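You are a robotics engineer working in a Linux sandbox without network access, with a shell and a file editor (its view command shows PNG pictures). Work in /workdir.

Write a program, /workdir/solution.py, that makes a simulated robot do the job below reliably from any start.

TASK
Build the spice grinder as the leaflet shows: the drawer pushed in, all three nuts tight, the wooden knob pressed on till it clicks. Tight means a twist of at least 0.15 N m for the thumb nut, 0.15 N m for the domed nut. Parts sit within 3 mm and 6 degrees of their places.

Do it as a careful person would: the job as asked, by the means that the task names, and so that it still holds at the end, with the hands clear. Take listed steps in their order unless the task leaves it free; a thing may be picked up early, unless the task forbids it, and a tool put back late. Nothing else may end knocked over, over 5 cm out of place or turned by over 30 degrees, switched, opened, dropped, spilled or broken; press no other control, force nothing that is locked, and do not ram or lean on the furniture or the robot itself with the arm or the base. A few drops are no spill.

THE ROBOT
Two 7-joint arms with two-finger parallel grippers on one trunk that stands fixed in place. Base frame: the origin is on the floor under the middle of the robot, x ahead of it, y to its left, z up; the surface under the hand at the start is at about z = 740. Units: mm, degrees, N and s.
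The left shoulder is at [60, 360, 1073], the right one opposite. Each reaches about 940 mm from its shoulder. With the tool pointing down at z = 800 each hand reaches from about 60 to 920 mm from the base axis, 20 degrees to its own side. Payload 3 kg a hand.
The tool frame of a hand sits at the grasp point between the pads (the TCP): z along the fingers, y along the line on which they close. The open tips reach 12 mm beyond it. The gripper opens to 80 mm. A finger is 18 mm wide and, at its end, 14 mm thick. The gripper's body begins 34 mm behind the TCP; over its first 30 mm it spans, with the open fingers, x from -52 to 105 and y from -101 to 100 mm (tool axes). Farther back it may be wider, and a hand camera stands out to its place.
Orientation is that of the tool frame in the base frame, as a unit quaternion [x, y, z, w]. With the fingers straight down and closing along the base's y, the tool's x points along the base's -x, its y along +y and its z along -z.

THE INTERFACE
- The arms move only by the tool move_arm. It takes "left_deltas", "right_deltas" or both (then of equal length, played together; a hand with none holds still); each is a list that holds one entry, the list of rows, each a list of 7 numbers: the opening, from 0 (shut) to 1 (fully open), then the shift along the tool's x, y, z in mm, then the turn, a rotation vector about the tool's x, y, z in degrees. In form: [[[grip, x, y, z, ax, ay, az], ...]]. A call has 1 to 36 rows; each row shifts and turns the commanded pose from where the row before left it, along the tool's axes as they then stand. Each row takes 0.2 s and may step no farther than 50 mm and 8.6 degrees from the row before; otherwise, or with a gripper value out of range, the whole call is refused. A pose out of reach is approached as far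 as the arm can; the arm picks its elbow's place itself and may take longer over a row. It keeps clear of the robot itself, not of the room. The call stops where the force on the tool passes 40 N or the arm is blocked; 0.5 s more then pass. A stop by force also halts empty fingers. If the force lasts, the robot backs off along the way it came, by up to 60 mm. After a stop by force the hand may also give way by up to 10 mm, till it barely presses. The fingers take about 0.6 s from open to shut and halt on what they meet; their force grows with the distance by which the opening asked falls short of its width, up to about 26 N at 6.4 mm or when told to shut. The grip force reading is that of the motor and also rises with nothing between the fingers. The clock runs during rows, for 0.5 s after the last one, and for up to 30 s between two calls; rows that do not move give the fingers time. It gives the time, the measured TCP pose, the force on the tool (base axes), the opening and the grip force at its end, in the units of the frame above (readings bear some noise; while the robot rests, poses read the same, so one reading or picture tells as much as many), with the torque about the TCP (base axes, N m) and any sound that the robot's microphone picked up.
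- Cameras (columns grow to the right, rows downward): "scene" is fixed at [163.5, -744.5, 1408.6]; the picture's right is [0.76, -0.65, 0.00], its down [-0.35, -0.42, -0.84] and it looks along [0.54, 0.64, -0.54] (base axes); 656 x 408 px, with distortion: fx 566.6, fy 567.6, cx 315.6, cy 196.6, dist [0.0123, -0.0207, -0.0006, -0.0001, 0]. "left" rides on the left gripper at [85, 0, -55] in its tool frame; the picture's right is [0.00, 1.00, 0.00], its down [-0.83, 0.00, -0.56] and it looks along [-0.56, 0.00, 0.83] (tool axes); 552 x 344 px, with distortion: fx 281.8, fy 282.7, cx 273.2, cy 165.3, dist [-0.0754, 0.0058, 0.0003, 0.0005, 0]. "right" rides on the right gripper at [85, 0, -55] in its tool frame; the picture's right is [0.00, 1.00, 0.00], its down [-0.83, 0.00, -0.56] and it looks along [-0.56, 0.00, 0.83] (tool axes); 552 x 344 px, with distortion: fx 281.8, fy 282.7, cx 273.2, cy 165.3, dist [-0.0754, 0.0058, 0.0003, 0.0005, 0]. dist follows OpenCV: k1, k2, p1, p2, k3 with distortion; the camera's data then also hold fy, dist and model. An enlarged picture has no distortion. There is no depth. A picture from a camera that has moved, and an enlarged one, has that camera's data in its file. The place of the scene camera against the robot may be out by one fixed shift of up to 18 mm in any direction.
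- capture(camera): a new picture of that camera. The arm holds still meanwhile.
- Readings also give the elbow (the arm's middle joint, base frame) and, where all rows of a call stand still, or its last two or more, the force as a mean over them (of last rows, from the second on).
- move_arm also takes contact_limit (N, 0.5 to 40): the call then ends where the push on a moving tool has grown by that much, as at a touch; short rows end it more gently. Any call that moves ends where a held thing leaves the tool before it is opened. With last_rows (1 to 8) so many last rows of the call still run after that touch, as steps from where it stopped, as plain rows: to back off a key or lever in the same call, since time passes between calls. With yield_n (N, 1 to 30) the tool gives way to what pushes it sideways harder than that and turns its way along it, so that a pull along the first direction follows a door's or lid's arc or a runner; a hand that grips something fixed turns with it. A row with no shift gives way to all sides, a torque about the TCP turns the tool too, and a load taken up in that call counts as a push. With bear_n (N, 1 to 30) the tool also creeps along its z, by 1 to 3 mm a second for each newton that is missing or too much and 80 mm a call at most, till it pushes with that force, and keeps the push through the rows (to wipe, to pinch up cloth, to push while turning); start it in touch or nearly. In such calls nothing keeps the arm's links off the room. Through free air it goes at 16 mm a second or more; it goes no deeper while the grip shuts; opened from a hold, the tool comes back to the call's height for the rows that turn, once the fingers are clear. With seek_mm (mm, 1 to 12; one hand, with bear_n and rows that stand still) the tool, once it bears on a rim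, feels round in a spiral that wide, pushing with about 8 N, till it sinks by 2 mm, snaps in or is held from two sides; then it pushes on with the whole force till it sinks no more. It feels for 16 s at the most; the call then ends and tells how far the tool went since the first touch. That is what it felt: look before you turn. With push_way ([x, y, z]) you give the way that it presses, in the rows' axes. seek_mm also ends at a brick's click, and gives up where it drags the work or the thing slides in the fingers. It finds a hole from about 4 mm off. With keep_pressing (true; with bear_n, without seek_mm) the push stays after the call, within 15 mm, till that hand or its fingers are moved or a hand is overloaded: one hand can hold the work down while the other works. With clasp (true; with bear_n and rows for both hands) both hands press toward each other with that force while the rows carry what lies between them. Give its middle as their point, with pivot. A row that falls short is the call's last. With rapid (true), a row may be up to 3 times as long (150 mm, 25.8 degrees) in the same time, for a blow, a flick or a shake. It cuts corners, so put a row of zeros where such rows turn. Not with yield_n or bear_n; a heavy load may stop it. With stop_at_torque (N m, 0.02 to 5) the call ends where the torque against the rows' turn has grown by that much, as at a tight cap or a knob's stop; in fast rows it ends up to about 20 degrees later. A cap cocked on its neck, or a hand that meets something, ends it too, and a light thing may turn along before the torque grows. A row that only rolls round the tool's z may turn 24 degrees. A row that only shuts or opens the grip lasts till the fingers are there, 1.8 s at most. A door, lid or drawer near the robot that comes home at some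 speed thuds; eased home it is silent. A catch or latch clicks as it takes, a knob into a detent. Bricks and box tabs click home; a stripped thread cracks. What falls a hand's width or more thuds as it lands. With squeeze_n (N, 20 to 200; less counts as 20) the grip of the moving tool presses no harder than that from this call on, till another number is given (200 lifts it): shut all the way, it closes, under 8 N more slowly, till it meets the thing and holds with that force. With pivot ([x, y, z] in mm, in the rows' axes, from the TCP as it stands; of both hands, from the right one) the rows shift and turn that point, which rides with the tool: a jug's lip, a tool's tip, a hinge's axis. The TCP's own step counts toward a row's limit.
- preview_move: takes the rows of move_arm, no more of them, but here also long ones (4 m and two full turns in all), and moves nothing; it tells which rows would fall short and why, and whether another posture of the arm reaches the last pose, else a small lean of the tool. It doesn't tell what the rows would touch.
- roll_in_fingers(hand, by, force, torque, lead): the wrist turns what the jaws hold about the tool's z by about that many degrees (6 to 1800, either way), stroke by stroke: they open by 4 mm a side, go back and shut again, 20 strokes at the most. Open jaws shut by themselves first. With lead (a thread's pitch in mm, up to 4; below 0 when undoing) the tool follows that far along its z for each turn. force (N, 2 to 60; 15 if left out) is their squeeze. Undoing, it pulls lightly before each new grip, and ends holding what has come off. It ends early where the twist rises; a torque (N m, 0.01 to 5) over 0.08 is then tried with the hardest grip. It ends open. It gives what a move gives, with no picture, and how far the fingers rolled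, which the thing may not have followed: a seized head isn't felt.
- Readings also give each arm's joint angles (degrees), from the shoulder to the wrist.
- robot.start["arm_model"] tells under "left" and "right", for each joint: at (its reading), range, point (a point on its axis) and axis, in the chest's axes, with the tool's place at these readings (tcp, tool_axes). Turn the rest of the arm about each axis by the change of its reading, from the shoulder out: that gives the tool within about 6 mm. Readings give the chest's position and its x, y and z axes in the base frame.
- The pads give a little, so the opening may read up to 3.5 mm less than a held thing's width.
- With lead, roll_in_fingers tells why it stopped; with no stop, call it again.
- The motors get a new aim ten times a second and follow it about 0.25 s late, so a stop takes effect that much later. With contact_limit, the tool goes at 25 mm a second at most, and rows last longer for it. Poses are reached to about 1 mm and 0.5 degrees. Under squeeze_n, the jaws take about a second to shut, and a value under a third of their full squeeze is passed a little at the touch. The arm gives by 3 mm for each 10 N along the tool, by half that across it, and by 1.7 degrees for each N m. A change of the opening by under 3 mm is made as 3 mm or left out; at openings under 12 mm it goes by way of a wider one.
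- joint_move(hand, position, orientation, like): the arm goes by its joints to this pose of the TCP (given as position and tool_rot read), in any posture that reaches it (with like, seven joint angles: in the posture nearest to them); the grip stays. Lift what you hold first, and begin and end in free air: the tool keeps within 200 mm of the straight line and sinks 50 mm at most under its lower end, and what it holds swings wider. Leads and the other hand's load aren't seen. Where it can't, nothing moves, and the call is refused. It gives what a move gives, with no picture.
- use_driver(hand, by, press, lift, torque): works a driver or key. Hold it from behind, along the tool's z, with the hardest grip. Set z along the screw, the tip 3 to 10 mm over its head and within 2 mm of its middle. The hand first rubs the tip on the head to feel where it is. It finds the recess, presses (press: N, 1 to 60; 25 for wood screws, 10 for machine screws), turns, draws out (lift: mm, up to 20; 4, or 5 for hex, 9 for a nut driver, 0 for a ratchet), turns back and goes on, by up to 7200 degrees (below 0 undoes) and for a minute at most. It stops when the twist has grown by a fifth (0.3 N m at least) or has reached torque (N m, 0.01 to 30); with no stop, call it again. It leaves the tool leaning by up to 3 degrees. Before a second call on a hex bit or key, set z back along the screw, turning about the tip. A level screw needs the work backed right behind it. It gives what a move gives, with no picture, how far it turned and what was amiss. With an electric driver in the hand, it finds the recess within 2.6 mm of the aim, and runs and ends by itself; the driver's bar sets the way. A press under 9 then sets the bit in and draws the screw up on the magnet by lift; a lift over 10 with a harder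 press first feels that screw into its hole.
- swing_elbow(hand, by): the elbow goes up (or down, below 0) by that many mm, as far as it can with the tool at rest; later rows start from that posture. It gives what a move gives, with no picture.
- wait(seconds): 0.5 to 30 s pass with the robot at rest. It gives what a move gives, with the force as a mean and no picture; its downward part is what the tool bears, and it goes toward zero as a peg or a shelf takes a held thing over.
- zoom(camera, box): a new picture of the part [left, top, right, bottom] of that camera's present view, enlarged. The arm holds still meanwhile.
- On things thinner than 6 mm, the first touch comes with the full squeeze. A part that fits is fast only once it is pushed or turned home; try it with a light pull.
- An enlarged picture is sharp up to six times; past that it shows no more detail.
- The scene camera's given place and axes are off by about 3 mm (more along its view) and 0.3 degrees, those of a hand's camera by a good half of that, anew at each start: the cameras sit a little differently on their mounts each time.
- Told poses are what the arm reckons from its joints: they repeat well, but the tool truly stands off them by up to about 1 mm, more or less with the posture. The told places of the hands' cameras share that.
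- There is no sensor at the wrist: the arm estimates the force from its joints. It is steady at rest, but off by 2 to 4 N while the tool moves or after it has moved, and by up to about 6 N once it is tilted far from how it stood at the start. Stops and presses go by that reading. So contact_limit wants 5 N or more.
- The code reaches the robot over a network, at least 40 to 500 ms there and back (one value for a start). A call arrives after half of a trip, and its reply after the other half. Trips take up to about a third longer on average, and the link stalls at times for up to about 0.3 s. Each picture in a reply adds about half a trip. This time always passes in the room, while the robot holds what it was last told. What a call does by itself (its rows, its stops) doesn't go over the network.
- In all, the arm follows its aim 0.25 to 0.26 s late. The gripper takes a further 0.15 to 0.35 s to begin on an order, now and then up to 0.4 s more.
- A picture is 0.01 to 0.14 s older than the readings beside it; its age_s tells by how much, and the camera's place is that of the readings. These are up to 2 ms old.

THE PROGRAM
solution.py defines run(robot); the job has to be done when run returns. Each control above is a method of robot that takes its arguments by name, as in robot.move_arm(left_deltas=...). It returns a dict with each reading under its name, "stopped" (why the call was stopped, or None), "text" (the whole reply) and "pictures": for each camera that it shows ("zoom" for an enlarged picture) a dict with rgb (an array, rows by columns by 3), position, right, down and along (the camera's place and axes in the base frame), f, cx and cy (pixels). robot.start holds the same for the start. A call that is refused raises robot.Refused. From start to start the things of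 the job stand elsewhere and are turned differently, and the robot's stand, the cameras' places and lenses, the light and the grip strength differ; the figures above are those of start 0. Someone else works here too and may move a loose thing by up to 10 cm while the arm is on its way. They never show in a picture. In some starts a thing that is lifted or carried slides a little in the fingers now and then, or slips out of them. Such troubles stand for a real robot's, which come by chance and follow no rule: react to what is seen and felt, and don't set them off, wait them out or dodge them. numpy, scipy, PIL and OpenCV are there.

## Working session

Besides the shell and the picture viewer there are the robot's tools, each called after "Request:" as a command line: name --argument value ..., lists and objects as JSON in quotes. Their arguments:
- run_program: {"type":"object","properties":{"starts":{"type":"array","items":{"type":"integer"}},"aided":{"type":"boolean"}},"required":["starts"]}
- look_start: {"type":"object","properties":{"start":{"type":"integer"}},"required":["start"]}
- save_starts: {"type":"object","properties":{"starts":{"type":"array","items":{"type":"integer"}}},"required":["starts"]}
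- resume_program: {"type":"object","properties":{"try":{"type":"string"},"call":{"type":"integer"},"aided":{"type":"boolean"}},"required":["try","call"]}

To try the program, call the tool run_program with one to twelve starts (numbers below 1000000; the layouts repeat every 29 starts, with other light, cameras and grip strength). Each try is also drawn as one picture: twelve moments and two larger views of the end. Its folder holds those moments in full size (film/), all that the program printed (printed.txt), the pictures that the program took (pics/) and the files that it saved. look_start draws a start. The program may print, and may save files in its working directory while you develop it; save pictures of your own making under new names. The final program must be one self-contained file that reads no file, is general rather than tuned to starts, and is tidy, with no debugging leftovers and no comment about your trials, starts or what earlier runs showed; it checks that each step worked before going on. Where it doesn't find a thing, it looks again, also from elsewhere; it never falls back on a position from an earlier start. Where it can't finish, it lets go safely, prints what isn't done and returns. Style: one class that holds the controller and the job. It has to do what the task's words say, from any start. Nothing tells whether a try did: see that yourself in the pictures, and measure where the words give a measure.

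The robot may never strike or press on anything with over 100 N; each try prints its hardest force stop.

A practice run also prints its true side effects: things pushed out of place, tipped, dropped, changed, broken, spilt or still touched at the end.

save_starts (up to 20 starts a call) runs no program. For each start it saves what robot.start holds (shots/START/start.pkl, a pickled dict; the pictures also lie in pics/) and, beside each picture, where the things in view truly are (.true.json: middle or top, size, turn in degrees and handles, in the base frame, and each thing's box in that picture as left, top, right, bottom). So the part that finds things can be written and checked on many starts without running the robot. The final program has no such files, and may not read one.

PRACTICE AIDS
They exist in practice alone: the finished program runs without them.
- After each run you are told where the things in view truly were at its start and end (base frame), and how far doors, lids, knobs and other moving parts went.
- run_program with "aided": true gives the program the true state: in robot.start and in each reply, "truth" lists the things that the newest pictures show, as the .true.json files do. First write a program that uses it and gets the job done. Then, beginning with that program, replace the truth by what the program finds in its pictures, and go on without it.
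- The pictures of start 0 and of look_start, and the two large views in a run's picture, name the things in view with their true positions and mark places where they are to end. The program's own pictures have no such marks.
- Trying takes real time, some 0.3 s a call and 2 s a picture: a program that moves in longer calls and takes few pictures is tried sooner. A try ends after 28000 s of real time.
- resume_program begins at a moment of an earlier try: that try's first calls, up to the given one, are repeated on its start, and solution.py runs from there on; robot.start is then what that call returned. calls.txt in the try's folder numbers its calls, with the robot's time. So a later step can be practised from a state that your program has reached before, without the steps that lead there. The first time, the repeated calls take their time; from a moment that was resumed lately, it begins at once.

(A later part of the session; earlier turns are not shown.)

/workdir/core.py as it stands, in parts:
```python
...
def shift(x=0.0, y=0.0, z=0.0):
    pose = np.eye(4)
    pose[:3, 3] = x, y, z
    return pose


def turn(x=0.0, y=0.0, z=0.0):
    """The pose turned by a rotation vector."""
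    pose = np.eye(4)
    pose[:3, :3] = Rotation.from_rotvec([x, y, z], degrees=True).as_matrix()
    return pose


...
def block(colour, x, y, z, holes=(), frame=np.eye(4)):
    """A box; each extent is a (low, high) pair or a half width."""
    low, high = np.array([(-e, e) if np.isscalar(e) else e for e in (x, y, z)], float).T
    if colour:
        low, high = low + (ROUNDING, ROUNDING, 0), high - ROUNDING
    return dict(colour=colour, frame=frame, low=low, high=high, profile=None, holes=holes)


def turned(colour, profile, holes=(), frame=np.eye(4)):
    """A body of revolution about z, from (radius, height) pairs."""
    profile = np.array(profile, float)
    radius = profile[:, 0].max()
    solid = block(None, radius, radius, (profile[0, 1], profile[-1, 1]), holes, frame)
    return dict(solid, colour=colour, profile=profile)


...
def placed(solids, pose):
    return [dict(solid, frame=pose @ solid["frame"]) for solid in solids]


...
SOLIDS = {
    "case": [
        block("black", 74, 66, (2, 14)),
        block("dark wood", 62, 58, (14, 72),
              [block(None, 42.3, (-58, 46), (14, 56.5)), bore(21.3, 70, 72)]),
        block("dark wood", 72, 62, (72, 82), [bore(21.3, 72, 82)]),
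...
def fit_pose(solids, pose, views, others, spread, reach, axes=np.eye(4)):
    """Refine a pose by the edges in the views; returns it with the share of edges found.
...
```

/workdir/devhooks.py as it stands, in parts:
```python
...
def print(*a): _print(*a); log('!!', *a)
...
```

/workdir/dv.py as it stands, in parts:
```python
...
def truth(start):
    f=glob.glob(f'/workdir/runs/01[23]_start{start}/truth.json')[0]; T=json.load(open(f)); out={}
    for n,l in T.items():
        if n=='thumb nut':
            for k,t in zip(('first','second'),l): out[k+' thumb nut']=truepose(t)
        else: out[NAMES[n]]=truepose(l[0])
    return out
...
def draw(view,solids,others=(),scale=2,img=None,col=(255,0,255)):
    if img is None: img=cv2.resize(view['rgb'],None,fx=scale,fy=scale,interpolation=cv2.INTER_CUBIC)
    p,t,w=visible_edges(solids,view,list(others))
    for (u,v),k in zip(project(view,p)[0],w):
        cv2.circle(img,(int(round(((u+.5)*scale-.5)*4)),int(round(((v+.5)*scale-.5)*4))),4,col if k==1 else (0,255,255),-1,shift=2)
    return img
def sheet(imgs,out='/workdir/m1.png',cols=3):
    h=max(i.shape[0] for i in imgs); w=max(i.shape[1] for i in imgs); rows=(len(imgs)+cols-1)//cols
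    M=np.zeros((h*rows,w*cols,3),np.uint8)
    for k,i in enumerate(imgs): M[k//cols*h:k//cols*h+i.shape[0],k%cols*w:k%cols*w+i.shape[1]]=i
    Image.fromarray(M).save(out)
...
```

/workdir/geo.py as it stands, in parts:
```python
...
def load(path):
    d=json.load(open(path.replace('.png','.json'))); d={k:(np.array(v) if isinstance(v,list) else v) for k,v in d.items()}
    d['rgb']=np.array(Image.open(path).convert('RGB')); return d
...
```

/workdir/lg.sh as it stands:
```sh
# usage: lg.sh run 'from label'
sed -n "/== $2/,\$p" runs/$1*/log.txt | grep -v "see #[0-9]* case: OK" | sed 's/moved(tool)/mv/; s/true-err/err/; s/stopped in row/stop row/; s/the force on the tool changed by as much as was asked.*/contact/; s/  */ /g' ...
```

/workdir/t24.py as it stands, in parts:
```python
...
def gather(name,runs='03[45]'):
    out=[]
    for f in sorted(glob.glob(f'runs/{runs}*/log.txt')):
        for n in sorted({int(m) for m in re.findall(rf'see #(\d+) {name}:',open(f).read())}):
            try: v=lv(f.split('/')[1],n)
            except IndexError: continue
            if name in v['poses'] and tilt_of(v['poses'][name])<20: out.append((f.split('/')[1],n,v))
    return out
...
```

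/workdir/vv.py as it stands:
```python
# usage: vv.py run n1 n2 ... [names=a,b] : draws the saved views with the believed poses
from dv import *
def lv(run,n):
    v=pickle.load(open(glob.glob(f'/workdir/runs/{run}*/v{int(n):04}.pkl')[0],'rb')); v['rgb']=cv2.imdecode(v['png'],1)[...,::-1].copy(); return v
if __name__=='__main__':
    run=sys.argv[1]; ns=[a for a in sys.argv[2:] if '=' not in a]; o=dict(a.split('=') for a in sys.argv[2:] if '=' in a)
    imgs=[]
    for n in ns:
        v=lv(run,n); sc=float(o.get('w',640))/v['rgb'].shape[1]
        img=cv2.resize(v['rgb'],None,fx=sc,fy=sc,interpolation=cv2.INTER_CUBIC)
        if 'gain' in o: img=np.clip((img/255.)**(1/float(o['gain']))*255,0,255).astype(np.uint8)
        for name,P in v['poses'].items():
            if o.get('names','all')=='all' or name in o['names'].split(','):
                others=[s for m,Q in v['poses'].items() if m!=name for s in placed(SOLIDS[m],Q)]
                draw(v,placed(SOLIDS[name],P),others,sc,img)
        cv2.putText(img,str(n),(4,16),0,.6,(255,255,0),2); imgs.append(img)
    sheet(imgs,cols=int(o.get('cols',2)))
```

```bash
cd /workdir; sh lg.sh 038_start5 "tighten domed" 200 | head -90
```

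```text
== tighten domed (call 446, 998 s, real 765)
 see #450 crank: OK q0.56 c0.19 [557.13 95.89 893.8 ] y-96.25 t12.77 mv [-1.78 0.68 -1.12] [ 0.7 -5.82 -0.53] err [-0.94 -5.5 -0.72] yaw -97.0 tilt 12
 sighted crank True [ 0.42 -0.29 155.04] y-39.15 t12.45
 #454 1017s r {'contact_limit': 10} p[547.4, 7.0, 888.1] F[-0.3, -0.7, -2.0] gap 40.3 
 see #458 domed nut: OK q0.76 c0.57 [559.43 100.42 906.48] y-12.04 t0.29 mv [-1.13 0.85 -0.43] [-0.16 -0.13 0. ] err [0.41 0.38 0.88] yaw 58.0 tilt 0
 sighted domed nut True [ -0.17 1.41 166.43] y45.00 t0.21
 #462 1029s l {'contact_limit': 10} p[559.2, 100.6, 922.9] F[2.2, 1.7, 1.4] gap 36.4 
 #463 1095s l {'by': 1800, 'force': 15, 'torque': 0.2, 'lead': 1.0} p[558.5, 100.8, 919.5] F[0.9, 1.9, 0.6] gap 39.5 fingers rolled: 1160.0 | strokes: 7
 #464 1157s l {'by': 1800, 'force': 15, 'torque': 0.2, 'lead': 1.0} p[558.8, 101.4, 918.1] F[1.1, 1.6, 0.3] gap 39.0 fingers rolled: 900.0 | strokes: 6
 #465 1192s l {'by': 1180.0, 'force': 15, 'torque': 0.2, 'lead': 1.0} p[559.0, 99.8, 917.9] F[1.4, 2.4, 0.9] gap 38.7 the twist at the wrist rose to the torque asked for fingers rolled: 181.0 | stroke
 wring True 38.7/-0.14 24.7/-0.08 24.7/-0.02 25.2/0.2 25.2/0.02 24.7/-0.03 24.2/0.12 24.7/0.04 25.2/0.05 25.2/-0.24 24.7/0.02 24.2/0.09 38.2/-0.05 38.2/-0.11
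 see #482 domed nut: OK q0.79 c0.57 [559.03 99.88 900.86] y-12.33 t0.28 mv [-1.61 -0.33 -1.27] [-0.05 -0.07 0. ] err [0.98 0.88 1.26] yaw -54.0 tilt 1
 sighted domed nut True [ 1.2 0.52 161.29] y44.99 t0.21
== swing (call 486, 1226 s, real 978)
 see #489 domed nut: OK q0.78 c0.60 [558.99 99.42 900.3 ] y-12.08 t0.63 mv [-0.1 0.15 1.1 ] [-0.19 -0.37 0. ] err [0.91 0.35 0.7 ] yaw -54.0 tilt 1
 sighted domed nut True [ 1.13 0.68 160.19] y44.99 t0.63
 #491 1234s l {'contact_limit': 10} p[559.3, 99.4, 916.3] F[1.4, 2.1, 2.0] gap 38.2 
 see #497 crank: OK q0.38 c0.84 [558.87 100.25 889.13] y-59.22 t0.18 mv [-1.17 0.74 0.54] [-0.23 0.11 1.69] err [ 2.41 -0.58 -1.51] yaw -60.0 tilt 0
 sighted crank True [ -0.93 1.03 149.46] y-1.69 t0.26
== knob (call 497, 1240 s, real 988)
 pick knob right at [ 663. -250. 759.] heading -32 lean [ -0. -20. 0.]
 see #502 knob: OK q0.68 c0.75 [ 687. -264.37 750.43] y149.00 t80.01 mv [-0.65 0.54 0.69] [-0.3 -0.02 -0.83] err [ 1.39 -0.99 -0.36] yaw -31.0 tilt 80
 #507 1260s r {'contact_limit': 10} p[664.2, -250.1, 758.9] F[1.5, -1.4, -1.4] gap 46.3 
 gap 28.6
 put down [ 680.03 -280.04 740. ] y120.00 t0.00
 see #515 knob: OK q0.83 c0.74 [ 680.11 -279.48 758.76] y120.40 t0.35 mv [1.12 0.01 0.01] [0.09 0.03 0.15] err [ 0.21 -0.42 -0.74] yaw -63.0 tilt 0
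 #517 1274s r {'contact_limit': 6} p[682.1, -283.5, 766.5] F[0.0, -1.2, 5.0] gap 28.6 
 pick knob right at [ 680. -280. 769.] heading -0 lean [ 0. -0. 0.]
 see #523 knob: OK q0.62 c0.74 [ 680.71 -279.73 738.85] y119.97 t0.09 mv [-0.61 0.13 1.15] [-0.04 -0.08 0. ] err [-0.31 -0.74 -0.65] yaw -64.0 tilt 0
 #525 1288s r {'contact_limit': 10} p[681.2, -278.9, 769.0] F[-0.6, -0.4, 0.9] gap 45.8 
 gap 28.9
 see #532 knob: OK q0.71 c0.71 [604.1 23.91 922.21] y120.92 t0.11 mv [0.06 0.07 0.89] [-0. 0.12 0. ] err [ 1.1 -0.05 -0.29] yaw -63.0 tilt 0
 see #532 crank: OK q0.38 c0.81 [559.14 100.89 887.48] y-59.22 t0.40 mv [0.26 0.03 0.78] [0.03 0.03 0.15] err [ 2.74 0.07 -3.23] yaw -60.0 tilt 0
 #534 1303s r {'contact_limit': 6} p[606.6, 22.5, 940.8] F[0.8, -1.9, 2.8] gap 28.9 stop row 5 (right hand): contact
 #535 1320s r {'bear_n': 9, 'seek_mm': 4} p[610.9, 23.5, 936.1] F[-0.1, -3.2, 8.1] gap 28.6 the right tool went since the first touch: [4.3, 1.2, -4.4]
 see #536 knob: FAIL q0.33 c0.67 [606.94 22.38 907.7 ] y123.52 t8.68 mv [ 3.83 -0.33 -1.45] [ 0.16 8.18 -0.06] err [ 1.66 0. -1.01] yaw -57.0 tilt 14
 see #540 knob: FAIL q0.32 c0.66 [601.29 23.06 922.04] y120.94 t8.82 mv [ 3.79 -0.23 -1.4 ] [-0. 8.35 -0.05] err [ 1.12 -0.75 -1.68] yaw -59.0 tilt 14
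 see #540 crank: FAIL q0.24 c0.75 [558.78 99.53 887.89] y-58.71 t0.30 mv [ 0.49 -0.67 0.08] [ 0.12 -0.05 -0.33] err [ 1.7 0.96 -1.64] yaw -61.0 tilt 2
 #542 1326s r {'contact_limit': 6} p[606.6, 22.3, 938.4] F[-0.2, -2.2, -0.7] gap 28.6 stop row 6 (right hand): contact
 #543 1335s r {'bear_n': 9, 'seek_mm': 4} p[609.5, 21.3, 931.3] F[0.5, -0.9, 1.7] gap 28.6 stop row 4 (right hand): it sank and bears again, or is held from two sides; the com the right tool went sinc
 see #544 knob: OK q0.64 c0.65 [604.72 20.23 903.55] y121.63 t10.62 mv [ 4.97 -0.91 -2.17] [ 1.54 10.81 -0.17] err [ 1.06 -1.11 -1.27] yaw -59.0 tilt 13
 see #548 knob: OK q0.78 c0.65 [604.53 23.28 921.49] y121.05 t2.44 mv [ 0.41 -0.13 -0.05] [ 0.56 2. -0.12] err [ 1.29 -1.52 -1.02] yaw -59.0 tilt 2
 see #548 crank: FAIL q0.17 c0.85 [557.97 99.78 886.82] y-59.49 t0.37 mv [ 0.84 -0.11 1.6 ] [-0.1 0.06 0.22] err [ 2.37 0.83 -3.91] yaw -62.0 tilt 1
 #552 1343s r {'contact_limit': 6} p[603.4, 23.0, 938.8] F[0.0, -1.1, 0.9] gap 28.6 stop row 5 (right hand): contact
 #553 1360s r {'bear_n': 9, 'seek_mm': 4} p[607.7, 21.9, 935.7] F[-1.2, 0.8, 4.8] gap 28.6 the right tool went since the first touch: [4.1, -0.9, -2.9]
 see #554 knob: OK q0.80 c0.57 [605.62 22.04 909.54] y120.64 t6.76 mv [ 2.36 0.09 -2.62] [-0.02 6.58 0.02] err [ 0.8 -1. -1.09] yaw -57.0 tilt 6
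!! knob: the knob does not go on
== RECOVER (call 555, 1362 s, real 1092)
 put down [ 580.04 -100.03 740. ] y150.00 t0.00
 see #558 knob: OK q0.78 c0.60 [ 580.7 -100.55 757.73] y150.47 t0.30 mv [-0.08 0.06 -0.02] [-0.09 -0.06 0.03] err [ 0.6 -0.58 -0.77] yaw -27.0 tilt 0
 #561 1371s r {'contact_limit': 6} p[579.4, -100.4, 765.6] F[0.3, -2.4, 3.4] gap 28.6 
 survey {'leafle': (947.0, -289.0, -76), 'case': (559.0, 99.0, -58), 'rest': (713.0, -141.0, 99), 'knob': (580.0, -100.0, 150)}
== RECOVERED (call 576, 1389 s, real 1108)
 pick knob right at [ 580. -100. 769.] heading 45 lean [0. 0. 0.]
 see #581 knob: OK q0.69 c0.76 [579.64 -99.68 739.62] y149.93 t0.08 mv [ 0.08 -0.02 0.38] [-0.03 -0.08 -0. ] err [ 0.63 -0.71 0.12] yaw -27.0 tilt 0
 #586 1407s r {'contact_limit': 10} p[579.2, -99.2, 768.7] F[1.4, -2.9, 2.1] gap 45.8 
 gap 28.6
 see #593 knob: OK q0.72 c0.72 [606.46 23.32 922.49] y105.80 t0.39 mv [-0.68 0.1 0.8 ] [-0.07 0.02 0. ] err [ 1.54 -0.77 -1.01] yaw -72.0 tilt 0
 see #593 crank: FAIL q0.23 c0.72 [558.87 100.58 887.78] y-58.58 t0.26 mv [0.27 0.19 0.65] [ 0.04 -0.04 -0.46] err [ 2.86 3.01 -1.89] yaw -62.0 tilt 3
 #595 1419s r {'contact_limit': 6} p[605.1, 22.6, 940.3] F[-0.3, -5.0, 3.0] gap 28.6 stop row 5 (right hand): contact
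 #596 1435s r {'bear_n': 9, 'seek_mm': 4} p[601.3, 21.7, 898.1] F[-0.4, -0.1, 2.5] gap 28.6 stop row 4 (right hand): it sank and bears again, or is held from two sides; the com the right tool went sin
 see #597 knob: FAIL q0.33 c0.65 [606.39 21.71 869.93] y106.83 t5.57 mv [-5.07 -0.26 -1.76] [ 0.4 -6.95 0.01] err [ 9.59 -0.25 -4.66] yaw -79.0 tilt 44
 see #601 knob: FAIL q0.10 c0.79 [605.42 23.29 919.92] y105.80 t2.45 mv [ 0.17 -0.05 2.17] [ 0.21 -2.46 0. ] err [ 5.63 -0.64 -7.6 ] yaw -80.0 tilt 42
 see #601 crank: FAIL q0.12 c0.26 [559.58 100.83 887.24] y-59.15 t0.42 mv [-0.03 0.01 0.52] [-0.03 0.02 0.16] err [20.22 8.01 -2.53] yaw -84.0 tilt 2
 #603 1443s r {'contact_limit': 6} p[605.4, 24.5, 923.1] F[1.1, -2.2, -0.3] gap 28.6 
 #604 1445s r {} p[605.5, 24.3, 923.3] F[1.2, -2.4, -0.2] gap 37.7 heard: thud
 see #607 knob: FAIL q0.04 c0.11 [605.75 22.74 896.35] y106.04 t0.09 mv [0.13 0.03 2.2 ] [ 0.12 -0.11 0. ] err [-92.27 -25.26 160.85] yaw -131.0 tilt 80
 sighted knob False [ 89.04 -1.63 160.46] y163.31 t0.00
!! knob: the knob is not seated
== RECOVER (call 607, 1446 s, real 1148)
 see #625 knob: OK q0.46 c0.74 [716.13 42.27 750.59] y158.56 t80.33 mv [0.43 0.77 0.24] [-0.2 -0.39 -0.39] err [ 1.17 0.96 -0.3 ] yaw -131.0 tilt 80
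 see #625 knob: OK q0.46 c0.75 [716.13 42.25 750.59] y158.55 t80.39 mv [-0.02 -0.01 0.42] [ 0.02 -0.1 0.08] err [ 1.17 0.97 -0.32] yaw -131.0 tilt 80
 survey {'leafle': (945.0, -282.0, -75), 'case': (559.0, 99.0, -57), 'rest': (713.0, -140.0, 99), 'knob': (716.0, 42.0, 159)}
== RECOVERED (call 625, 1478 s, real 1170)
 pick knob left at [693. 51. 759.] heading 158 lean [ -0. -20. -0.]
 see #629 knob: OK q0.68 c0.74 [716.14 42.16 751.99] y159.18 t80.35 mv [-0.28 0.08 -0.92] [-0.21 -0.04 -0.59] err [1.12 0.69 1.09] yaw -131.0 tilt 80
 #633 1498s l {'contact_limit': 10} p[694.2, 51.0, 758.9] F[1.8, 1.9, 2.2] gap 45.8 
 gap 28.6
 put down [749.35 15.32 750.87] y-119.84 t80.00
 see #638 knob: OK q0.86 c0.50 [750.06 16.13 770.55] y-119.40 t80.10 mv [ 0.01 0.05 -1.19] [-0.02 0.1 -0.1 ] err [0.96 0.34 0.73] yaw -48.0 tilt 80
 #640 1509s l {'contact_limit': 6} p[736.9, -6.0, 758.4] F[0.0, 0.3, 5.7] gap 28.6 
 see #646 knob: OK q0.53 c0.77 [748.03 16.04 751.42] y-120.31 t79.75 mv [ 1.02 -1.15 -0.33] [ 0.2 -0.1 0.43] err [-0.18 0.33 0.72] yaw -46.0 tilt 80
 see #646 knob: OK q0.53 c0.77 [748.03 16.01 751.42] y-120.31 t79.71 mv [-0.02 -0.01 -0.59] [ 0.01 -0.07 0.05] err [-0.18 0.32 0.72] yaw -46.0 tilt 80
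 pick knob right at [733. -9. 758.] heading -120 lean [-0. 50. -0.]
 see #651 knob: OK q0.62 c0.78 [748.1 15.08 749.37] y-120.67 t79.68 mv [-1.61 0.53 0.34] [-0.28 -0.03 0.23] err [-0.22 -0.56 -1.32] yaw -46.0 tilt 80
 #654 1545s r {'contact_limit': 10} p[732.7, -10.1, 758.4] F[-2.4, -1.2, -2.2] gap 46.0 
 gap 28.6
 put down [740. -0.05 740. ] y90.00 t0.00
 see #659 knob: OK q0.81 c0.58 [739.03 2.29 756.89] y90.28 t1.19 mv [-1.06 0.1 1.36] [-0.03 1.36 0.02] err [ 0.07 -0.33 -1.61] yaw 124.0 tilt 1
 #661 1562s r {'contact_limit': 6} p[740.4, -4.4, 769.2] F[0.1, -0.9, 0.2] gap 28.6 
```

```bash
cd /workdir; cat src/40_search.py src/50_arm.py
```

```text
# ---------------------------------------------------------------- finding by colour

# Mean and spread of log brightness, log red/green and log blue/green, against the table's.
COLOURS = {
    "table": ((-0.15, 0.0, 0.0), (0.7, 0.055, 0.06)),
    "black": ((-1.7, 0.11, 0.14), (0.4, 0.09, 0.1)),
    "grey": ((-0.1, 0.15, 0.1), (0.45, 0.07, 0.07)),
    "brass": ((-0.6, 0.37, -0.8), (0.6, 0.13, 0.25)),
    "copper": ((-0.9, 0.8, -0.48), (0.7, 0.2, 0.2)),
    "dark wood": ((-1.0, 0.45, -0.08), (0.5, 0.08, 0.09)),
    "pale wood": ((-0.5, 0.33, -0.21), (0.6, 0.07, 0.08)),
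    "red": ((-1.1, 1.1, 0.05), (0.6, 0.25, 0.14)),
}
CELL = 2.5
GRID = np.stack(np.meshgrid(np.arange(280, 1200, CELL), np.arange(-680, 680, CELL),
                            indexing="ij"), axis=-1)


def table_colour(views):
    pixels = np.vstack([view["rgb"][::4, ::4].reshape(-1, 3) for view in views]).astype(float)
    green = (pixels[:, 1] > pixels[:, 0]) & (pixels[:, 1] > pixels[:, 2] * 1.04)
    return np.median(pixels[green] if green.any() else pixels, axis=0)


def colour_maps(view):
    """How likely each pixel is to show each material."""
    if "maps" not in view:
        smooth = cv2.GaussianBlur(view["rgb"].astype(np.float32), (0, 0), 0.8)
        red, green, blue = np.moveaxis(np.log((smooth + 8) / (view["table"] + 8)), -1, 0)
        features = np.stack([green, red - green, blue - green], axis=-1)
        odds = {name: np.exp(-0.5 * (((features - mean) / spread) ** 2).sum(axis=-1))
                for name, (mean, spread) in COLOURS.items()}
        total = sum(odds.values()) + 0.01
        maps = {name: value / total for name, value in odds.items()}
        maps["paper"] = 1 - maps["table"]
        # Polished steel mirrors the table, and shows only by standing out from it.
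        ground = cv2.medianBlur(view["rgb"][..., 1].copy(), 2 * round(view["fx"] / 18) + 1)
        contrast = np.abs(np.log((smooth[..., 1] + 8) / (ground + 8.0)))
        maps["steel"] = np.clip(contrast / 0.16, 0, 1) * (maps["table"] + maps["grey"])
        view["maps"] = {name: value.astype(np.float32) for name, value in maps.items()}
    return view["maps"]


def unexplained(view, solids):
    """The pixels of a view that neither the solids nor the hands cover."""
    mask = np.ones(view["rgb"].shape[:2], np.float32)
    for solid in solids + view["hands"]:
        points = surface_points(solid, 4 + np.max(solid["high"] - solid["low"]) / 12)
        points = points[carry(inv(view["camera"]), points)[:, 2] > 20]
        if len(points) > 2:
            pixels = np.clip(project(view, points)[0], -5000, 5000).astype(np.int32)
            hull = cv2.convexHull(pixels)
            cv2.fillConvexPoly(mask, hull, 0)
            cv2.polylines(mask, [hull], True, 0, 4)
    return mask


def layer_maker(views, known):
    """Gives layer(colour, *heights): from -1 to 1, whether the views show that colour there."""
    masks = [unexplained(view, known) for view in views]
    coarse = cv2.resize(GRID, None, fx=0.25, fy=0.25)

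    @functools.cache
    def layer(colour, *heights):
        total, weight = 0.0, 0.3
        for view, mask in zip(views, masks):
            share, seen = 0.0, 1.0
            for height in heights:
                plane = np.dstack([coarse, np.full(coarse.shape[:2], TABLE_Z + height)])
                pixels = cv2.resize(project(view, plane)[0].astype(np.float32), GRID.shape[1::-1])
                share = np.maximum(share, sample(colour_maps(view)[colour], pixels))
                seen = seen * cv2.remap(mask, pixels, None, cv2.INTER_LINEAR)
            total, weight = total + seen * (2 * share - 1), weight + seen
        return total / weight

    return layer


def wall_distance(views):
    """The x at which the table ends ahead of the robot."""
    table = cv2.blur(layer_maker(views, [])("table", 0), (5, 5)) > 0.3
    ends = np.where(table, GRID[..., 0], 0).max(axis=0)
    return np.percentile(ends[(GRID[0, :, 1] > 50) & (GRID[0, :, 1] < 450)], 60)


def colour_probes(solids):
    """Points, in groups of one colour and height, that show of solids from above."""
    groups = {}
    for solid in solids:
        if solid["colour"] == "steel":
            along = np.linspace(solid["low"][2], solid["high"][2], 21 if len(solids) == 1 else 0)
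            points = carry(solid["frame"], np.outer(along, UP))
        else:
            points = surface_points(solid, CELL) - 0.8 * UP
            points = points[inside(solid, carry(inv(solid["frame"]), points), 0.3)] + 0.8 * UP
            points = points[~hidden(points, 1e4 * UP, solids) & (points[:, 2] < 100)]
        step = max(4, round(np.ptp(points[:, 2]) / 8)) if len(points) else 1
        for point in points:
            groups.setdefault((solid["colour"], round(point[2] / step) * step), []).append(point)
    return groups


def template_score(layer, groups, outline, yaw):
    """For every grid cell, how well the probes fit there with bare table round them."""
    half = int(norm(outline[:, :2], axis=1).max() / CELL) + 7

    def cells(points):
        return np.rint(carry(turn(z=yaw), points)[:, :2] / CELL).astype(np.int32) + half

    score, count = 0.0, sum(map(len, groups.values()))
    for (colour, height), points in groups.items():
        kernel = np.zeros((2 * half + 1,) * 2, np.float32)
        np.add.at(kernel, tuple(cells(points).T), 1 / count)
        score = score + cv2.filter2D(layer(colour, height), -1, kernel)
    outside = np.ones((2 * half + 1,) * 2, np.uint8)
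    cv2.fillConvexPoly(outside, cv2.convexHull(cells(outline)[:, ::-1].copy()), 0)
    away = cv2.distanceTransform(outside, cv2.DIST_L2, 3)
    border = ((away > 0.5) & (away < 4)).astype(np.float32)
    top = max(height for _, height in groups)
    return (score + cv2.filter2D(layer("table", 0, top), -1, border / border.sum())) / 2


def candidates(layer, solids, lie, yaws, allowed, count):
    """The likeliest poses of a part that lies in a given way, each with its score."""
    groups = colour_probes(placed(solids, lie))
    outline = np.vstack([surface_points(solid, 5) for solid in placed(solids, lie)])
    outline = outline[outline[:, 2] < 100]
    scores = np.array([template_score(layer, groups, outline, yaw) for yaw in yaws])
    scores[:, ~allowed] = -1
    found = []
    for _ in range(count):
        k, i, j = np.unravel_index(np.argmax(scores), scores.shape)
        found.append((scores[k, i, j], on_table(*GRID[i, j], yaws[k]) @ lie))
        similar = np.abs(wrap(np.array(yaws) - yaws[k])) < 35
        scores[similar, max(i - 6, 0):i + 7, max(j - 6, 0):j + 7] = -1
    return found


def colour_votes(views, colour, points, solids):
    """How likely each sighting of the points is to be of that colour."""
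    votes = [np.zeros(0)]
    for view in views:
        pixels, seen = project(view, points)
        seen[seen] = ~hidden(points[seen], view["camera"][:3, 3], solids + view["hands"])
        if seen.any():
            votes.append(sample(colour_maps(view)[colour], pixels[seen][None])[0])
    return np.concatenate(votes)


def colour_share(solids, pose, views, others):
    """The share of a part's visible surface that has the colour it should have."""
    solids, votes = placed(solids, pose), []
    spacing = 1 + max(np.max(s["high"] - s["low"]) for s in solids) / 20
    for solid in solids:
        if solid["colour"] != "steel" or len(solids) == 1:
            points = surface_points(solid, spacing)
            votes.append(colour_votes(views, solid["colour"], points, solids + others))
    votes = np.concatenate(votes)
    return votes.sum() / (len(votes) + 5)


def main_colour(solids):
    return max(solids, key=lambda solid: np.prod(solid["high"] - solid["low"]))["colour"]

# ---------------------------------------------------------------- reach and paths

# The arm avoids swinging its elbow, which is the third joint's work.
EASE = np.array([1, 1, 0.25, 1, 1, 1, 1])


def arm_model(start, hand):
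    """The joints of an arm, in the base frame."""
    told, chest = start["arm_model"][hand], shift(*start["chest position"])
    chest[:3, :3] = np.transpose(start["chest axes"])
    tool = shift(*told["tcp"])
    tool[:3, :3] = np.transpose(told["tool_axes"])
    return dict(at=np.array(told["at"], float), range=np.array(told["range"], float),
                point=carry(chest, told["point"]), axis=np.array(told["axis"]) @ chest[:3, :3].T,
                tool=chest @ tool)


def arm_posture(arm, joints):
    """Tool rotations and positions, and the joints' points and axes, for rows of angles."""
    rotation, offset = np.tile(np.eye(3), (len(joints), 1, 1)), np.zeros((len(joints), 3))
    points, axes = [], []
    for point, axis, change in zip(arm["point"], arm["axis"], (joints - arm["at"]).T):
        points.append(rotation @ point + offset)
        axes.append(rotation @ axis)
        rotation = rotation @ Rotation.from_rotvec(np.outer(change, axis), degrees=True).as_matrix()
        offset = points[-1] - rotation @ point
    position = rotation @ arm["tool"][:3, 3] + offset
    return rotation @ arm["tool"][:3, :3], position, np.array(points), np.array(axes)


def forearm_clearance(arm, joints, points):
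    """For rows of joint angles, how far the forearm keeps from the points and the table."""
    _, _, places, axes = arm_posture(arm, joints)
    elbow, wrist = places[3], places[4]
    balls = np.array([wrist + share * (elbow - wrist) + side * 65 * axes[5]
                      for share in (0, 0.15, 0.3, 0.5, 0.7) for side in (-1, 0, 1)])
    gaps = cKDTree(points[points[:, 2] > TABLE_Z + 30]).query(balls, distance_upper_bound=100)[0]
    return np.minimum(gaps, balls[..., 2] - TABLE_Z).min(axis=0) - 62


def solve_arm(arm, poses):
    """Joint angles for tool poses with the elbow up, and the room left to the joints' ends."""
    poses = np.array(poses)
    joints, busy = np.tile(arm["at"], (len(poses), 1)), np.arange(len(poses))
    low, high = arm["range"].T.copy()
    low[3], low[4], high[4] = 36.0, -135.0, 135.0
    for count in range(30):
        rotation, position, points, axes = arm_posture(arm, joints[busy])
        jacobian = np.dstack([np.cross(axes, position - points) / 300, axes]).transpose(1, 2, 0)
        twist = Rotation.from_matrix(poses[busy, :3, :3] @ rotation.transpose(0, 2, 1)).as_rotvec()
        if count < 2:
            joints[:, 6] += np.degrees(np.sum(twist * jacobian[:, 3:, 6], axis=1))
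            continue
        error = np.hstack([(poses[busy, :3, 3] - position) / 300, twist])
        off = norm(error, axis=1) > 0.004
        busy, error, jacobian = busy[off], error[off], jacobian[off] * EASE
        if not len(busy):
            break
        normal = jacobian.transpose(0, 2, 1) @ jacobian + 0.003 * np.eye(7)
        step = np.degrees(np.linalg.solve(normal, jacobian.transpose(0, 2, 1) @ error[..., None]))
        joints[busy] += EASE * step[..., 0] / np.maximum(1, np.abs(step).max(axis=1) / 20)
        joints[:, :6] = np.clip(joints[:, :6], low[:6], high[:6])
    middle = (low[6] + high[6]) / 2
    joints[:, 6] = middle + wrap(joints[:, 6] - middle)
    room = np.minimum(joints - low, high - joints).min(axis=1)
    room[busy] = -1.0
    return joints, room


def heading_of(pose):
    return yaw_of(pose @ DOWN)


def heading_and_lean(pose):
    heading = heading_of(pose)
    return heading, rotation_of(inv(turn(z=heading) @ DOWN) @ pose)


def between(start, end, step=45.0, long_way=False, via=()):
    """Poses from after start to end: straight on, turning about the vertical and leaning."""
    (heading, lean), (last_heading, last_lean) = heading_and_lean(start), heading_and_lean(end)
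    swing = wrap(last_heading - heading)
    swing -= 360 * np.sign(swing) * long_way
    corners = np.array([start[:3, 3], *via, end[:3, 3]])
    gone = np.r_[0, np.cumsum(norm(np.diff(corners, axis=0), axis=1) + 1e-6)]
    count = int(max(gone[-1] / step, (abs(swing) + norm(last_lean - lean)) / 8)) + 1
    shares = np.arange(1, count + 1) / count
    poses = np.tile(np.eye(4), (count, 1, 1))
    poses[:, :3, 3] = np.transpose([np.interp(shares * gone[-1], gone, axis) for axis in corners.T])
    poses[:, :3, :3] = (Rotation.from_rotvec(np.outer(heading + shares * swing, UP), degrees=True)
                        * Rotation.from_matrix(DOWN[:3, :3])
                        * Rotation.from_rotvec(lean + np.outer(shares, last_lean - lean), degrees=True)
                        ).as_matrix()
    return list(poses)


def at_height(pose, height):
    return raised(pose, height - pose[2, 3])


def map_cells(points):
    cells = np.rint((points[..., :2] - GRID[0, 0]) / CELL).astype(int)
    return tuple(np.moveaxis(np.clip(cells, 0, np.array(GRID.shape[:2]) - 1), -1, 0))


def height_map(points, margin):
    """For each grid cell, the height that clears the table and all points by a margin."""
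    heights = np.full(GRID.shape[:2], TABLE_Z + 5, np.float32)
    np.maximum.at(heights, map_cells(points), points[:, 2])
    size = 2 * round((margin + 5) / CELL) + 1
    return cv2.dilate(heights, cv2.getStructuringElement(cv2.MORPH_ELLIPSE, (size, size))) + margin


def clear_heights(heights, shape, poses):
    """For each tool pose, the height at which the points of a shape pass over a map."""
    poses = np.array(poses)
    points = shape @ poses[:, :3, :3].transpose(0, 2, 1) + poses[:, None, :3, 3] * (1, 1, 0)
    return (heights[map_cells(points)] - points[..., 2]).max(axis=1)


def table_path(start, end, step, angle):
    """Poses on the table from after start to end."""
    way, swing = end[:2, 3] - start[:2, 3], wrap(yaw_of(end) - yaw_of(start))
    count = int(max(norm(way) / step, abs(swing) / angle)) + 1
    return [shift(*f * way) @ levelled(start) @ turn(z=f * swing) for f in np.arange(1, count + 1) / count]


def swept(solids, distance):
    """The room that a hand's solids take up as it comes in along the tool."""
    return [dict(solid, low=solid["low"] - distance * UP) for solid in solids]


def within(points, corners, margin):
    """The points that lie in the box round some corners."""
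    for axis, low, high in zip((2, 1, 0), corners.min(axis=0)[::-1], corners.max(axis=0)[::-1]):
        points = points[(points[:, axis] > low - margin) & (points[:, axis] < high + margin)]
    return points


def clearances(solids, poses, points, enough=16.0):
    """For each tool pose, the least distance between points and solids that ride with it."""
    corners, frames = corners_of(solids), [inv(solid["frame"]) for solid in solids]
    boxes = [carry(pose, corners) for pose in poses]
    points, least = within(points, np.vstack(boxes), enough), np.full(len(poses), enough)
    for k, (pose, box) in enumerate(zip(poses, boxes)):
        near = within(carry(inv(pose), within(points, box, enough)), corners, enough)
        for solid, frame in zip(solids, frames) if len(near) else ():
            least[k] = min(least[k], distance_to(solid, carry(frame, near)).min())
    return least


def lowest(solids, poses):
    """For each pose, the height over the table of the lowest corner of solids."""
    rows = np.array(poses)[:, 2]
    return (rows[:, :3] @ corners_of(solids).T).min(axis=1) + rows[:, 3] - TABLE_Z
```

```bash
cd /workdir; export OMP_NUM_THREADS=1; python vv.py 038_start5 497 532 593 450 gain=1.4 names=crank
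```

```text
(no output)
```

View /workdir/m1.png

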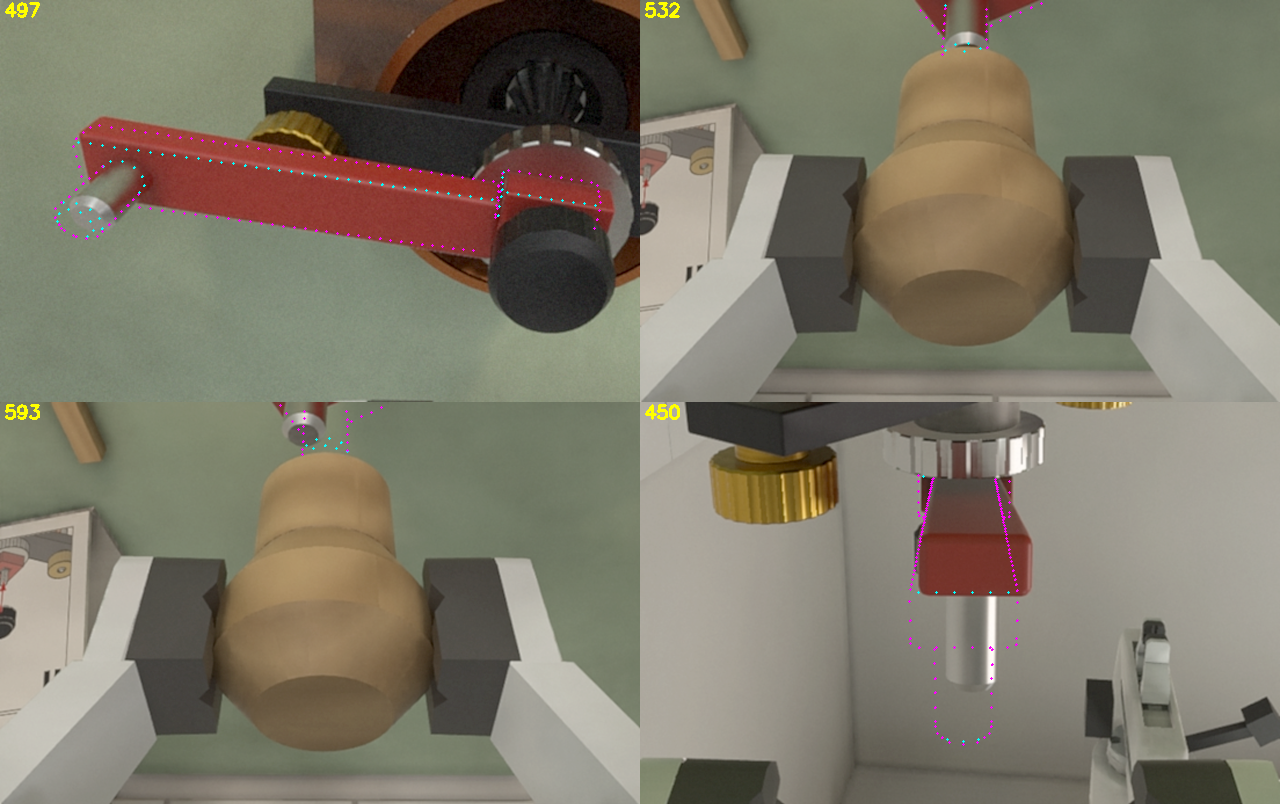

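```bash
cd /workdir; for d in runs/03[58]*; do awk -v d=$d '/^== /{lab=$2" "$3} /seek_mm/{print d, lab, $0}' $d/log.txt | sed 's/{.*} p\[[^]]*\]//; s/stopped in row.*sides;//; s/the com.*tool went since the first touch//; s/the [a-z]* tool went since the first touch//' | cut -c6-150; done; cat t24.py; grep -h "crank" runs/038_start3/truth.json | head -3; python - <<'E'
import json
T=json.load(open('/workdir/runs/038_start3/truth.json'))
print(type(T), list(T)[:20] if isinstance(T,dict) else T[:2])
print(T.get('red crank'), T.get('wooden knob'))
E
```

```text
035_start2 shaft (call    #152 323s l  F[1.9, 1.6, 6.3] gap 10.5  : [0.8, -0.1, -2.2]
035_start2 shaft (call    #162 352s l  F[0.9, 1.6, 6.4] gap 10.5  : [0.7, 0.1, -0.1]
035_start3 bridge (call    #219 394s r  F[0.2, -0.9, 5.2] gap 27.6  : [1.0, -2.0, 0.0]
035_start7 bushing (call    #448 1033s l  F[0.9, 1.8, 1.1] gap 25.1  : [1.2, -0.8, -5.9]
035_start7 collar (call    #472 1080s r  F[0.4, -0.7, -1.7] gap 37.8  : [0.2, -3.8, -10.1]
035_start7 knob (call    #690 1622s l  F[-1.8, 0.9, 2.0] gap 28.6  : [-0.5, -1.2, -11.0]
035_start8 hopper (call    #200 332s l  F[0.4, 1.8, -1.2] gap 3.5  : [0.5, -0.3, -9.8]
035_start9 bushing (call    #319 819s r  F[-1.0, -1.1, 0.9] gap 25.2  : [1.4, 0.8, -6.0]
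038_start0 shaft (call    #141 237s l  F[-2.0, 0.1, 7.6] gap 7.0  : [1.0, 0.2, -0.2]
038_start0 shaft (call    #152 261s l  F[0.4, -0.3, 6.9] gap 7.0  : [0.0, 0.9, -0.1]
038_start0 shaft (call    #160 284s l  F[-1.1, 0.4, 6.3] gap 7.0  : [0.7, 0.0, -0.2]
038_start10 bushing (call    #374 936s r  F[-2.0, -1.2, -0.2] gap 25.0  : [2.0, -2.1, -6.0]
038_start11 ring (call    #110 216s l  F[-1.2, -0.4, -1.3] gap 50.1  : [-1.9, 0.4, -2.3]
038_start12 bushing (call    #359 888s r  F[1.2, -1.2, 2.9] gap 25.0  : [1.4, 1.3, -6.0]
038_start12 knob (call    #521 1322s r  F[-1.8, -3.9, 6.9] gap 28.7  : [5.0, -1.0, 0.6]
038_start3 bridge (call    #188 314s r  F[0.2, -1.3, 2.5] gap 27.6  : [0.9, 0.4, -6.0]
038_start3 bushing (call    #341 806s r  F[1.2, -1.7, 2.2] gap 25.2  : [0.8, 0.7, -5.5]
038_start5 bushing (call    #345 845s r  F[-1.0, 0.0, 0.1] gap 24.7  : [-2.4, 1.0, -6.2]
038_start5 crank (call    #396 914s r  F[-0.1, -2.4, 3.4] gap 21.6  : [-2.9, -2.4, -13.0]
038_start5 crank (call    #404 926s r  F[0.1, -1.0, 0.0] gap 21.6  : [1.7, -3.6, -13.2]
038_start5 crank (call    #412 938s r  F[-0.7, -0.3, 1.0] gap 21.6  : [1.4, -2.8, -13.1]
038_start5 knob (call    #535 1320s r  F[-0.1, -3.2, 8.1] gap 28.6  : [4.3, 1.2, -4.4]
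038_start5 knob (call    #543 1335s r  F[0.5, -0.9, 1.7] gap 28.6  : [2.4, 0.1, -4.7]
038_start5 knob (call    #553 1360s r  F[-1.2, 0.8, 4.8] gap 28.6  : [4.1, -0.9, -2.9]
038_start5 RECOVERED (call    #596 1435s r  F[-0.4, -0.1, 2.5] gap 28.6  : [-4.2, -0.6, -41.7]
038_start6 RECOVERED (call    #141 297s r  F[-2.1, -1.2, 3.0] gap 50.2  : [0.1, 0.1, -9.5]
038_start6 bushing (call    #367 962s l  F[1.0, -4.4, 8.0] gap 24.6  : [0.3, 1.5, -1.1]
038_start8 RECOVERED (call    #230 397s l  F[0.2, 0.9, -1.5] gap 50.0  : [1.4, 0.9, -11.2]
038_start8 bushing (call    #467 997s r  F[0.4, -0.1, 1.6] gap 25.0  : [-0.1, 2.9, -6.0]
from dv import *
from vv import lv
import re
def gather(name,runs='03[45]'):
    out=[]
    for f in sorted(glob.glob(f'runs/{runs}*/log.txt')):
        for n in sorted({int(m) for m in re.findall(rf'see #(\d+) {name}:',open(f).read())}):
            try: v=lv(f.split('/')[1],n)
            except IndexError: continue
            if name in v['poses'] and tilt_of(v['poses'][name])<20: out.append((f.split('/')[1],n,v))
    return out
def score(name,model,V):
    qs=[];es=[]
    for r,n,v in V:
        others=[s for m,Q in v['poses'].items() if m!=name for s in placed(SOLIDS[m],Q)]
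        P,q=fit_pose(model,v['poses'][name],[v],others,(2,2,1,.5,.5,1),5); qs.append(q)
        T=v['truth'].get(name); es.append(inv(v['tool'])[:3,:3]@(carry(P,(0,0,4.5))-T[0]['centre']))
    return np.array(qs),np.array(es)
if __name__=='__main__':
    V=gather('collar'); print(len(V))
    for prof,hole in [([(19.9,0),(19.9,9)],[(6.2,0),(6.2,9)]),
        ([(19.6,0),(19.6,9)],[(6.2,0),(6.2,8),(7.2,9)]),
        ([(19.3,0),(19.3,9)],[(6.2,0),(6.2,8),(7.2,9)]),
        ([(19.3,0),(19.3,9)],[(6.0,0),(6.0,8),(7.0,9)]),
        ([(19.3,0),(19.3,9)],[(6.3,0),(6.3,7.8),(7.5,9)]),
        ([(19.9,0),(19.9,8.2),(19.2,9)],[(6.2,0),(6.2,8),(7.2,9)]),
        ([(19.5,0),(19.5,8.2),(19.2,9)],[(7.2,0),(7.2,9)]),]:
        q,e=score('collar',[turned('grey',prof,[turned(None,hole)])],V); print(prof,hole,q.mean().round(2),q.min().round(2),e.mean(0),e.std(0))grep: runs/038_start3/truth.json: No such file or directory
Traceback (most recent call last):
  File "<stdin>", line 2, in <module>
FileNotFoundError: [Errno 2] No such file or directory: '/workdir/runs/038_start3/truth.json'
```

```bash
cd /workdir; export OMP_NUM_THREADS=1; cat > t25.py <<'E'
from t24 import *
V=gather('crank','03[58]'); print(len(V))
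print(V[0][2]['truth']['crank'], V[0][2]['truth'].get('knob'))
V=[x for x in V if x[2]['rgb'].shape[1] and x[2]['fx']>400 and not x[2]['load'] and x[2]['tool'][2,2]<-.9]
print(len(V),[(r[-3:],n) for r,n,v in V])
def model(px=90,end=99,hw=7.5,top=8,ph=25,pr=4.2,hub=11,ht=10):
    return [block("red", hub, hub, (0, ht), [block(None, 4.25, 4.25, (0, ht))]),
        block("red", (hub, end), hw, (0, top)),
        turned("steel", [(pr, top), (pr, ph-1), (pr-1, ph)], frame=shift(px))]
def sc(**k):
    qs=[]
    for r,n,v in V[::2]:
        others=[s for m,Q in v['poses'].items() if m!='crank' for s in placed(SOLIDS[m],Q)]
        P,q=fit_pose(model(**k),v['poses']['crank'],[v],others,(2,2,1.5,1,1,1),4); qs.append(q)
    print(k,np.mean(qs).round(3),np.min(qs).round(2),flush=True)
sc()
for k in [dict(px=88),dict(px=89),dict(px=88,end=97),dict(px=89,end=98),dict(pr=4),dict(pr=3.8),dict(ph=24),dict(ph=26),dict(top=7),dict(top=9),dict(hw=8),dict(hw=7),dict(hub=12),dict(ht=9),dict(ht=11)]: sc(**k)
E
time python t25.py
```

```text
91
[{'name': 'red crank', 'centre': [407.0, -101.0, 752.0], 'size': [110.0, 22.0, 25.0], 'yaw': 118.0, 'tilt': 0, 'foot_top_z': [740.0, 765.0]}] [{'name': 'wooden knob', 'centre': [599.0, -81.0, 754.0], 'size': [30.0, 30.0, 37.0], 'yaw': -130.0, 'tilt': 80, 'foot_top_z': [736.0, 772.0]}]
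30 [('rt2', 411), ('rt2', 430), ('rt2', 505), ('rt2', 527), ('rt7', 510), ('rt7', 514), ('rt7', 649), ('rt7', 722), ('rt7', 735), ('t10', 401), ('t10', 421), ('t10', 509), ('t10', 574), ('t12', 392), ('t12', 505), ('t12', 563), ('rt3', 469), ('rt5', 497), ('rt6', 395), ('rt6', 420), ('rt6', 510), ('rt6', 521), ('rt6', 582), ('rt8', 607), ('rt8', 664), ('rt9', 420), ('rt9', 445), ('rt9', 613), ('rt9', 624), ('rt9', 690)]
{} 0.456 0.1
{'px': 88} 0.465 0.1
{'px': 89} 0.466 0.1
{'px': 88, 'end': 97} 0.459 0.11
{'px': 89, 'end': 98} 0.447 0.11
{'pr': 4} 0.468 0.1
{'pr': 3.8} 0.466 0.11
{'ph': 24} 0.467 0.1
{'ph': 26} 0.45 0.1
{'top': 7} 0.422 0.11
{'top': 9} 0.522 0.11
{'hw': 8} 0.564 0.09
{'hw': 7} 0.386 0.1
{'hub': 12} 0.39 0.12
{'ht': 9} 0.461 0.1
{'ht': 11} 0.458 0.15
real	0m7.816s
user	0m7.668s
sys	0m0.077s
```

```bash
cd /workdir; export OMP_NUM_THREADS=1; cat > t25.py <<'E'
from t24 import *
V=gather('crank','03[58]')
V=[x for x in V if x[2]['fx']>400 and not x[2]['load'] and x[2]['tool'][2,2]<-.9]
def model(px=90,end=99,hw=8,top=8,bot=0,ph=25,pr=4.2,hx=11,hy=11,ht=10,sq=4.25,ch=1):
    return [block("red", hx, hy, (0, ht), [block(None, sq, sq, (0, ht))]),
        block("red", (hx, end), hw, (bot, top)),
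        turned("steel", [(pr, top), (pr, ph-ch), (pr-ch, ph)], frame=shift(px))]
O=[[s for m,Q in v['poses'].items() if m!='crank' for s in placed(SOLIDS[m],Q)] for r,n,v in V]
P0=[]
for (r,n,v),o in zip(V,O):
    P=v['poses']['crank']; fits=[fit_pose(model(),P@turn(z=a)@shift(20)@turn(y=d)@shift(-20),[v],o,(2,2,1.5,1,1,1),5) for a in (-10,-5,0,5,10) for d in (0,12)]
    P0.append(max(fits,key=lambda f:f[1])[0])
def sc(k):
    return np.array([fit_pose(model(**k),P,[v],o,(1,1,1,.7,.7,.7),2)[1] for (r,n,v),o,P in zip(V,O,P0)])
k=dict(px=90,end=99,hw=8,top=8,bot=0,ph=25,pr=4.2,hx=11,hy=11,ht=10,sq=4.25,ch=1); best=sc(k).mean(); print(best)
for st in (1,.5,.25):
    for rep in range(2):
        for p in k:
            for d in (st,-st):
                if p in('pr','sq','ch','hw'): d*=.5
                while True:
                    k2=dict(k); k2[p]+=d
                    if k2['ch']<=0: break
                    s=sc(k2).mean()
                    if s>best+.001: best,k=s,k2
                    else: break
    print(st,round(best,3),k,flush=True)
print(sc(k))
imgs=[]
for i in (9,12,17,20):
    r,n,v=V[i]; P=fit_pose(model(**k),P0[i],[v],O[i],(1,1,1,.7,.7,.7),2)[0]; s=640/v['rgb'].shape[1]
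    img=cv2.resize(v['rgb'],None,fx=s,fy=s,interpolation=cv2.INTER_CUBIC); imgs.append(draw(v,placed(model(**k),P),O[i],s,img))
sheet(imgs,cols=2)
E
time python t25.py
```

```text
0.6684162465035788
1 0.72 {'px': 89, 'end': 99, 'hw': 8, 'top': 8, 'bot': 0, 'ph': 24, 'pr': 4.2, 'hx': 12, 'hy': 11, 'ht': 9, 'sq': 4.25, 'ch': 1}
0.5 0.728 {'px': 89, 'end': 99, 'hw': 8, 'top': 8, 'bot': 0, 'ph': 24, 'pr': 3.95, 'hx': 12, 'hy': 11, 'ht': 8.5, 'sq': 4.25, 'ch': 1}
0.25 0.729 {'px': 89, 'end': 98.75, 'hw': 8, 'top': 8, 'bot': 0, 'ph': 24, 'pr': 3.95, 'hx': 12, 'hy': 11, 'ht': 8.5, 'sq': 4.25, 'ch': 1}
[0.72 0.48 0.7  0.72 0.82 0.77 0.75 0.68 0.75 0.73 0.77 0.67 0.76 0.75 0.75 0.76 0.76 0.67 0.7  0.79 0.72 0.68 0.75 0.73 0.64 0.74 0.84 0.78 0.83 0.67]
real	2m20.453s
user	2m20.133s
sys	0m0.064s
```

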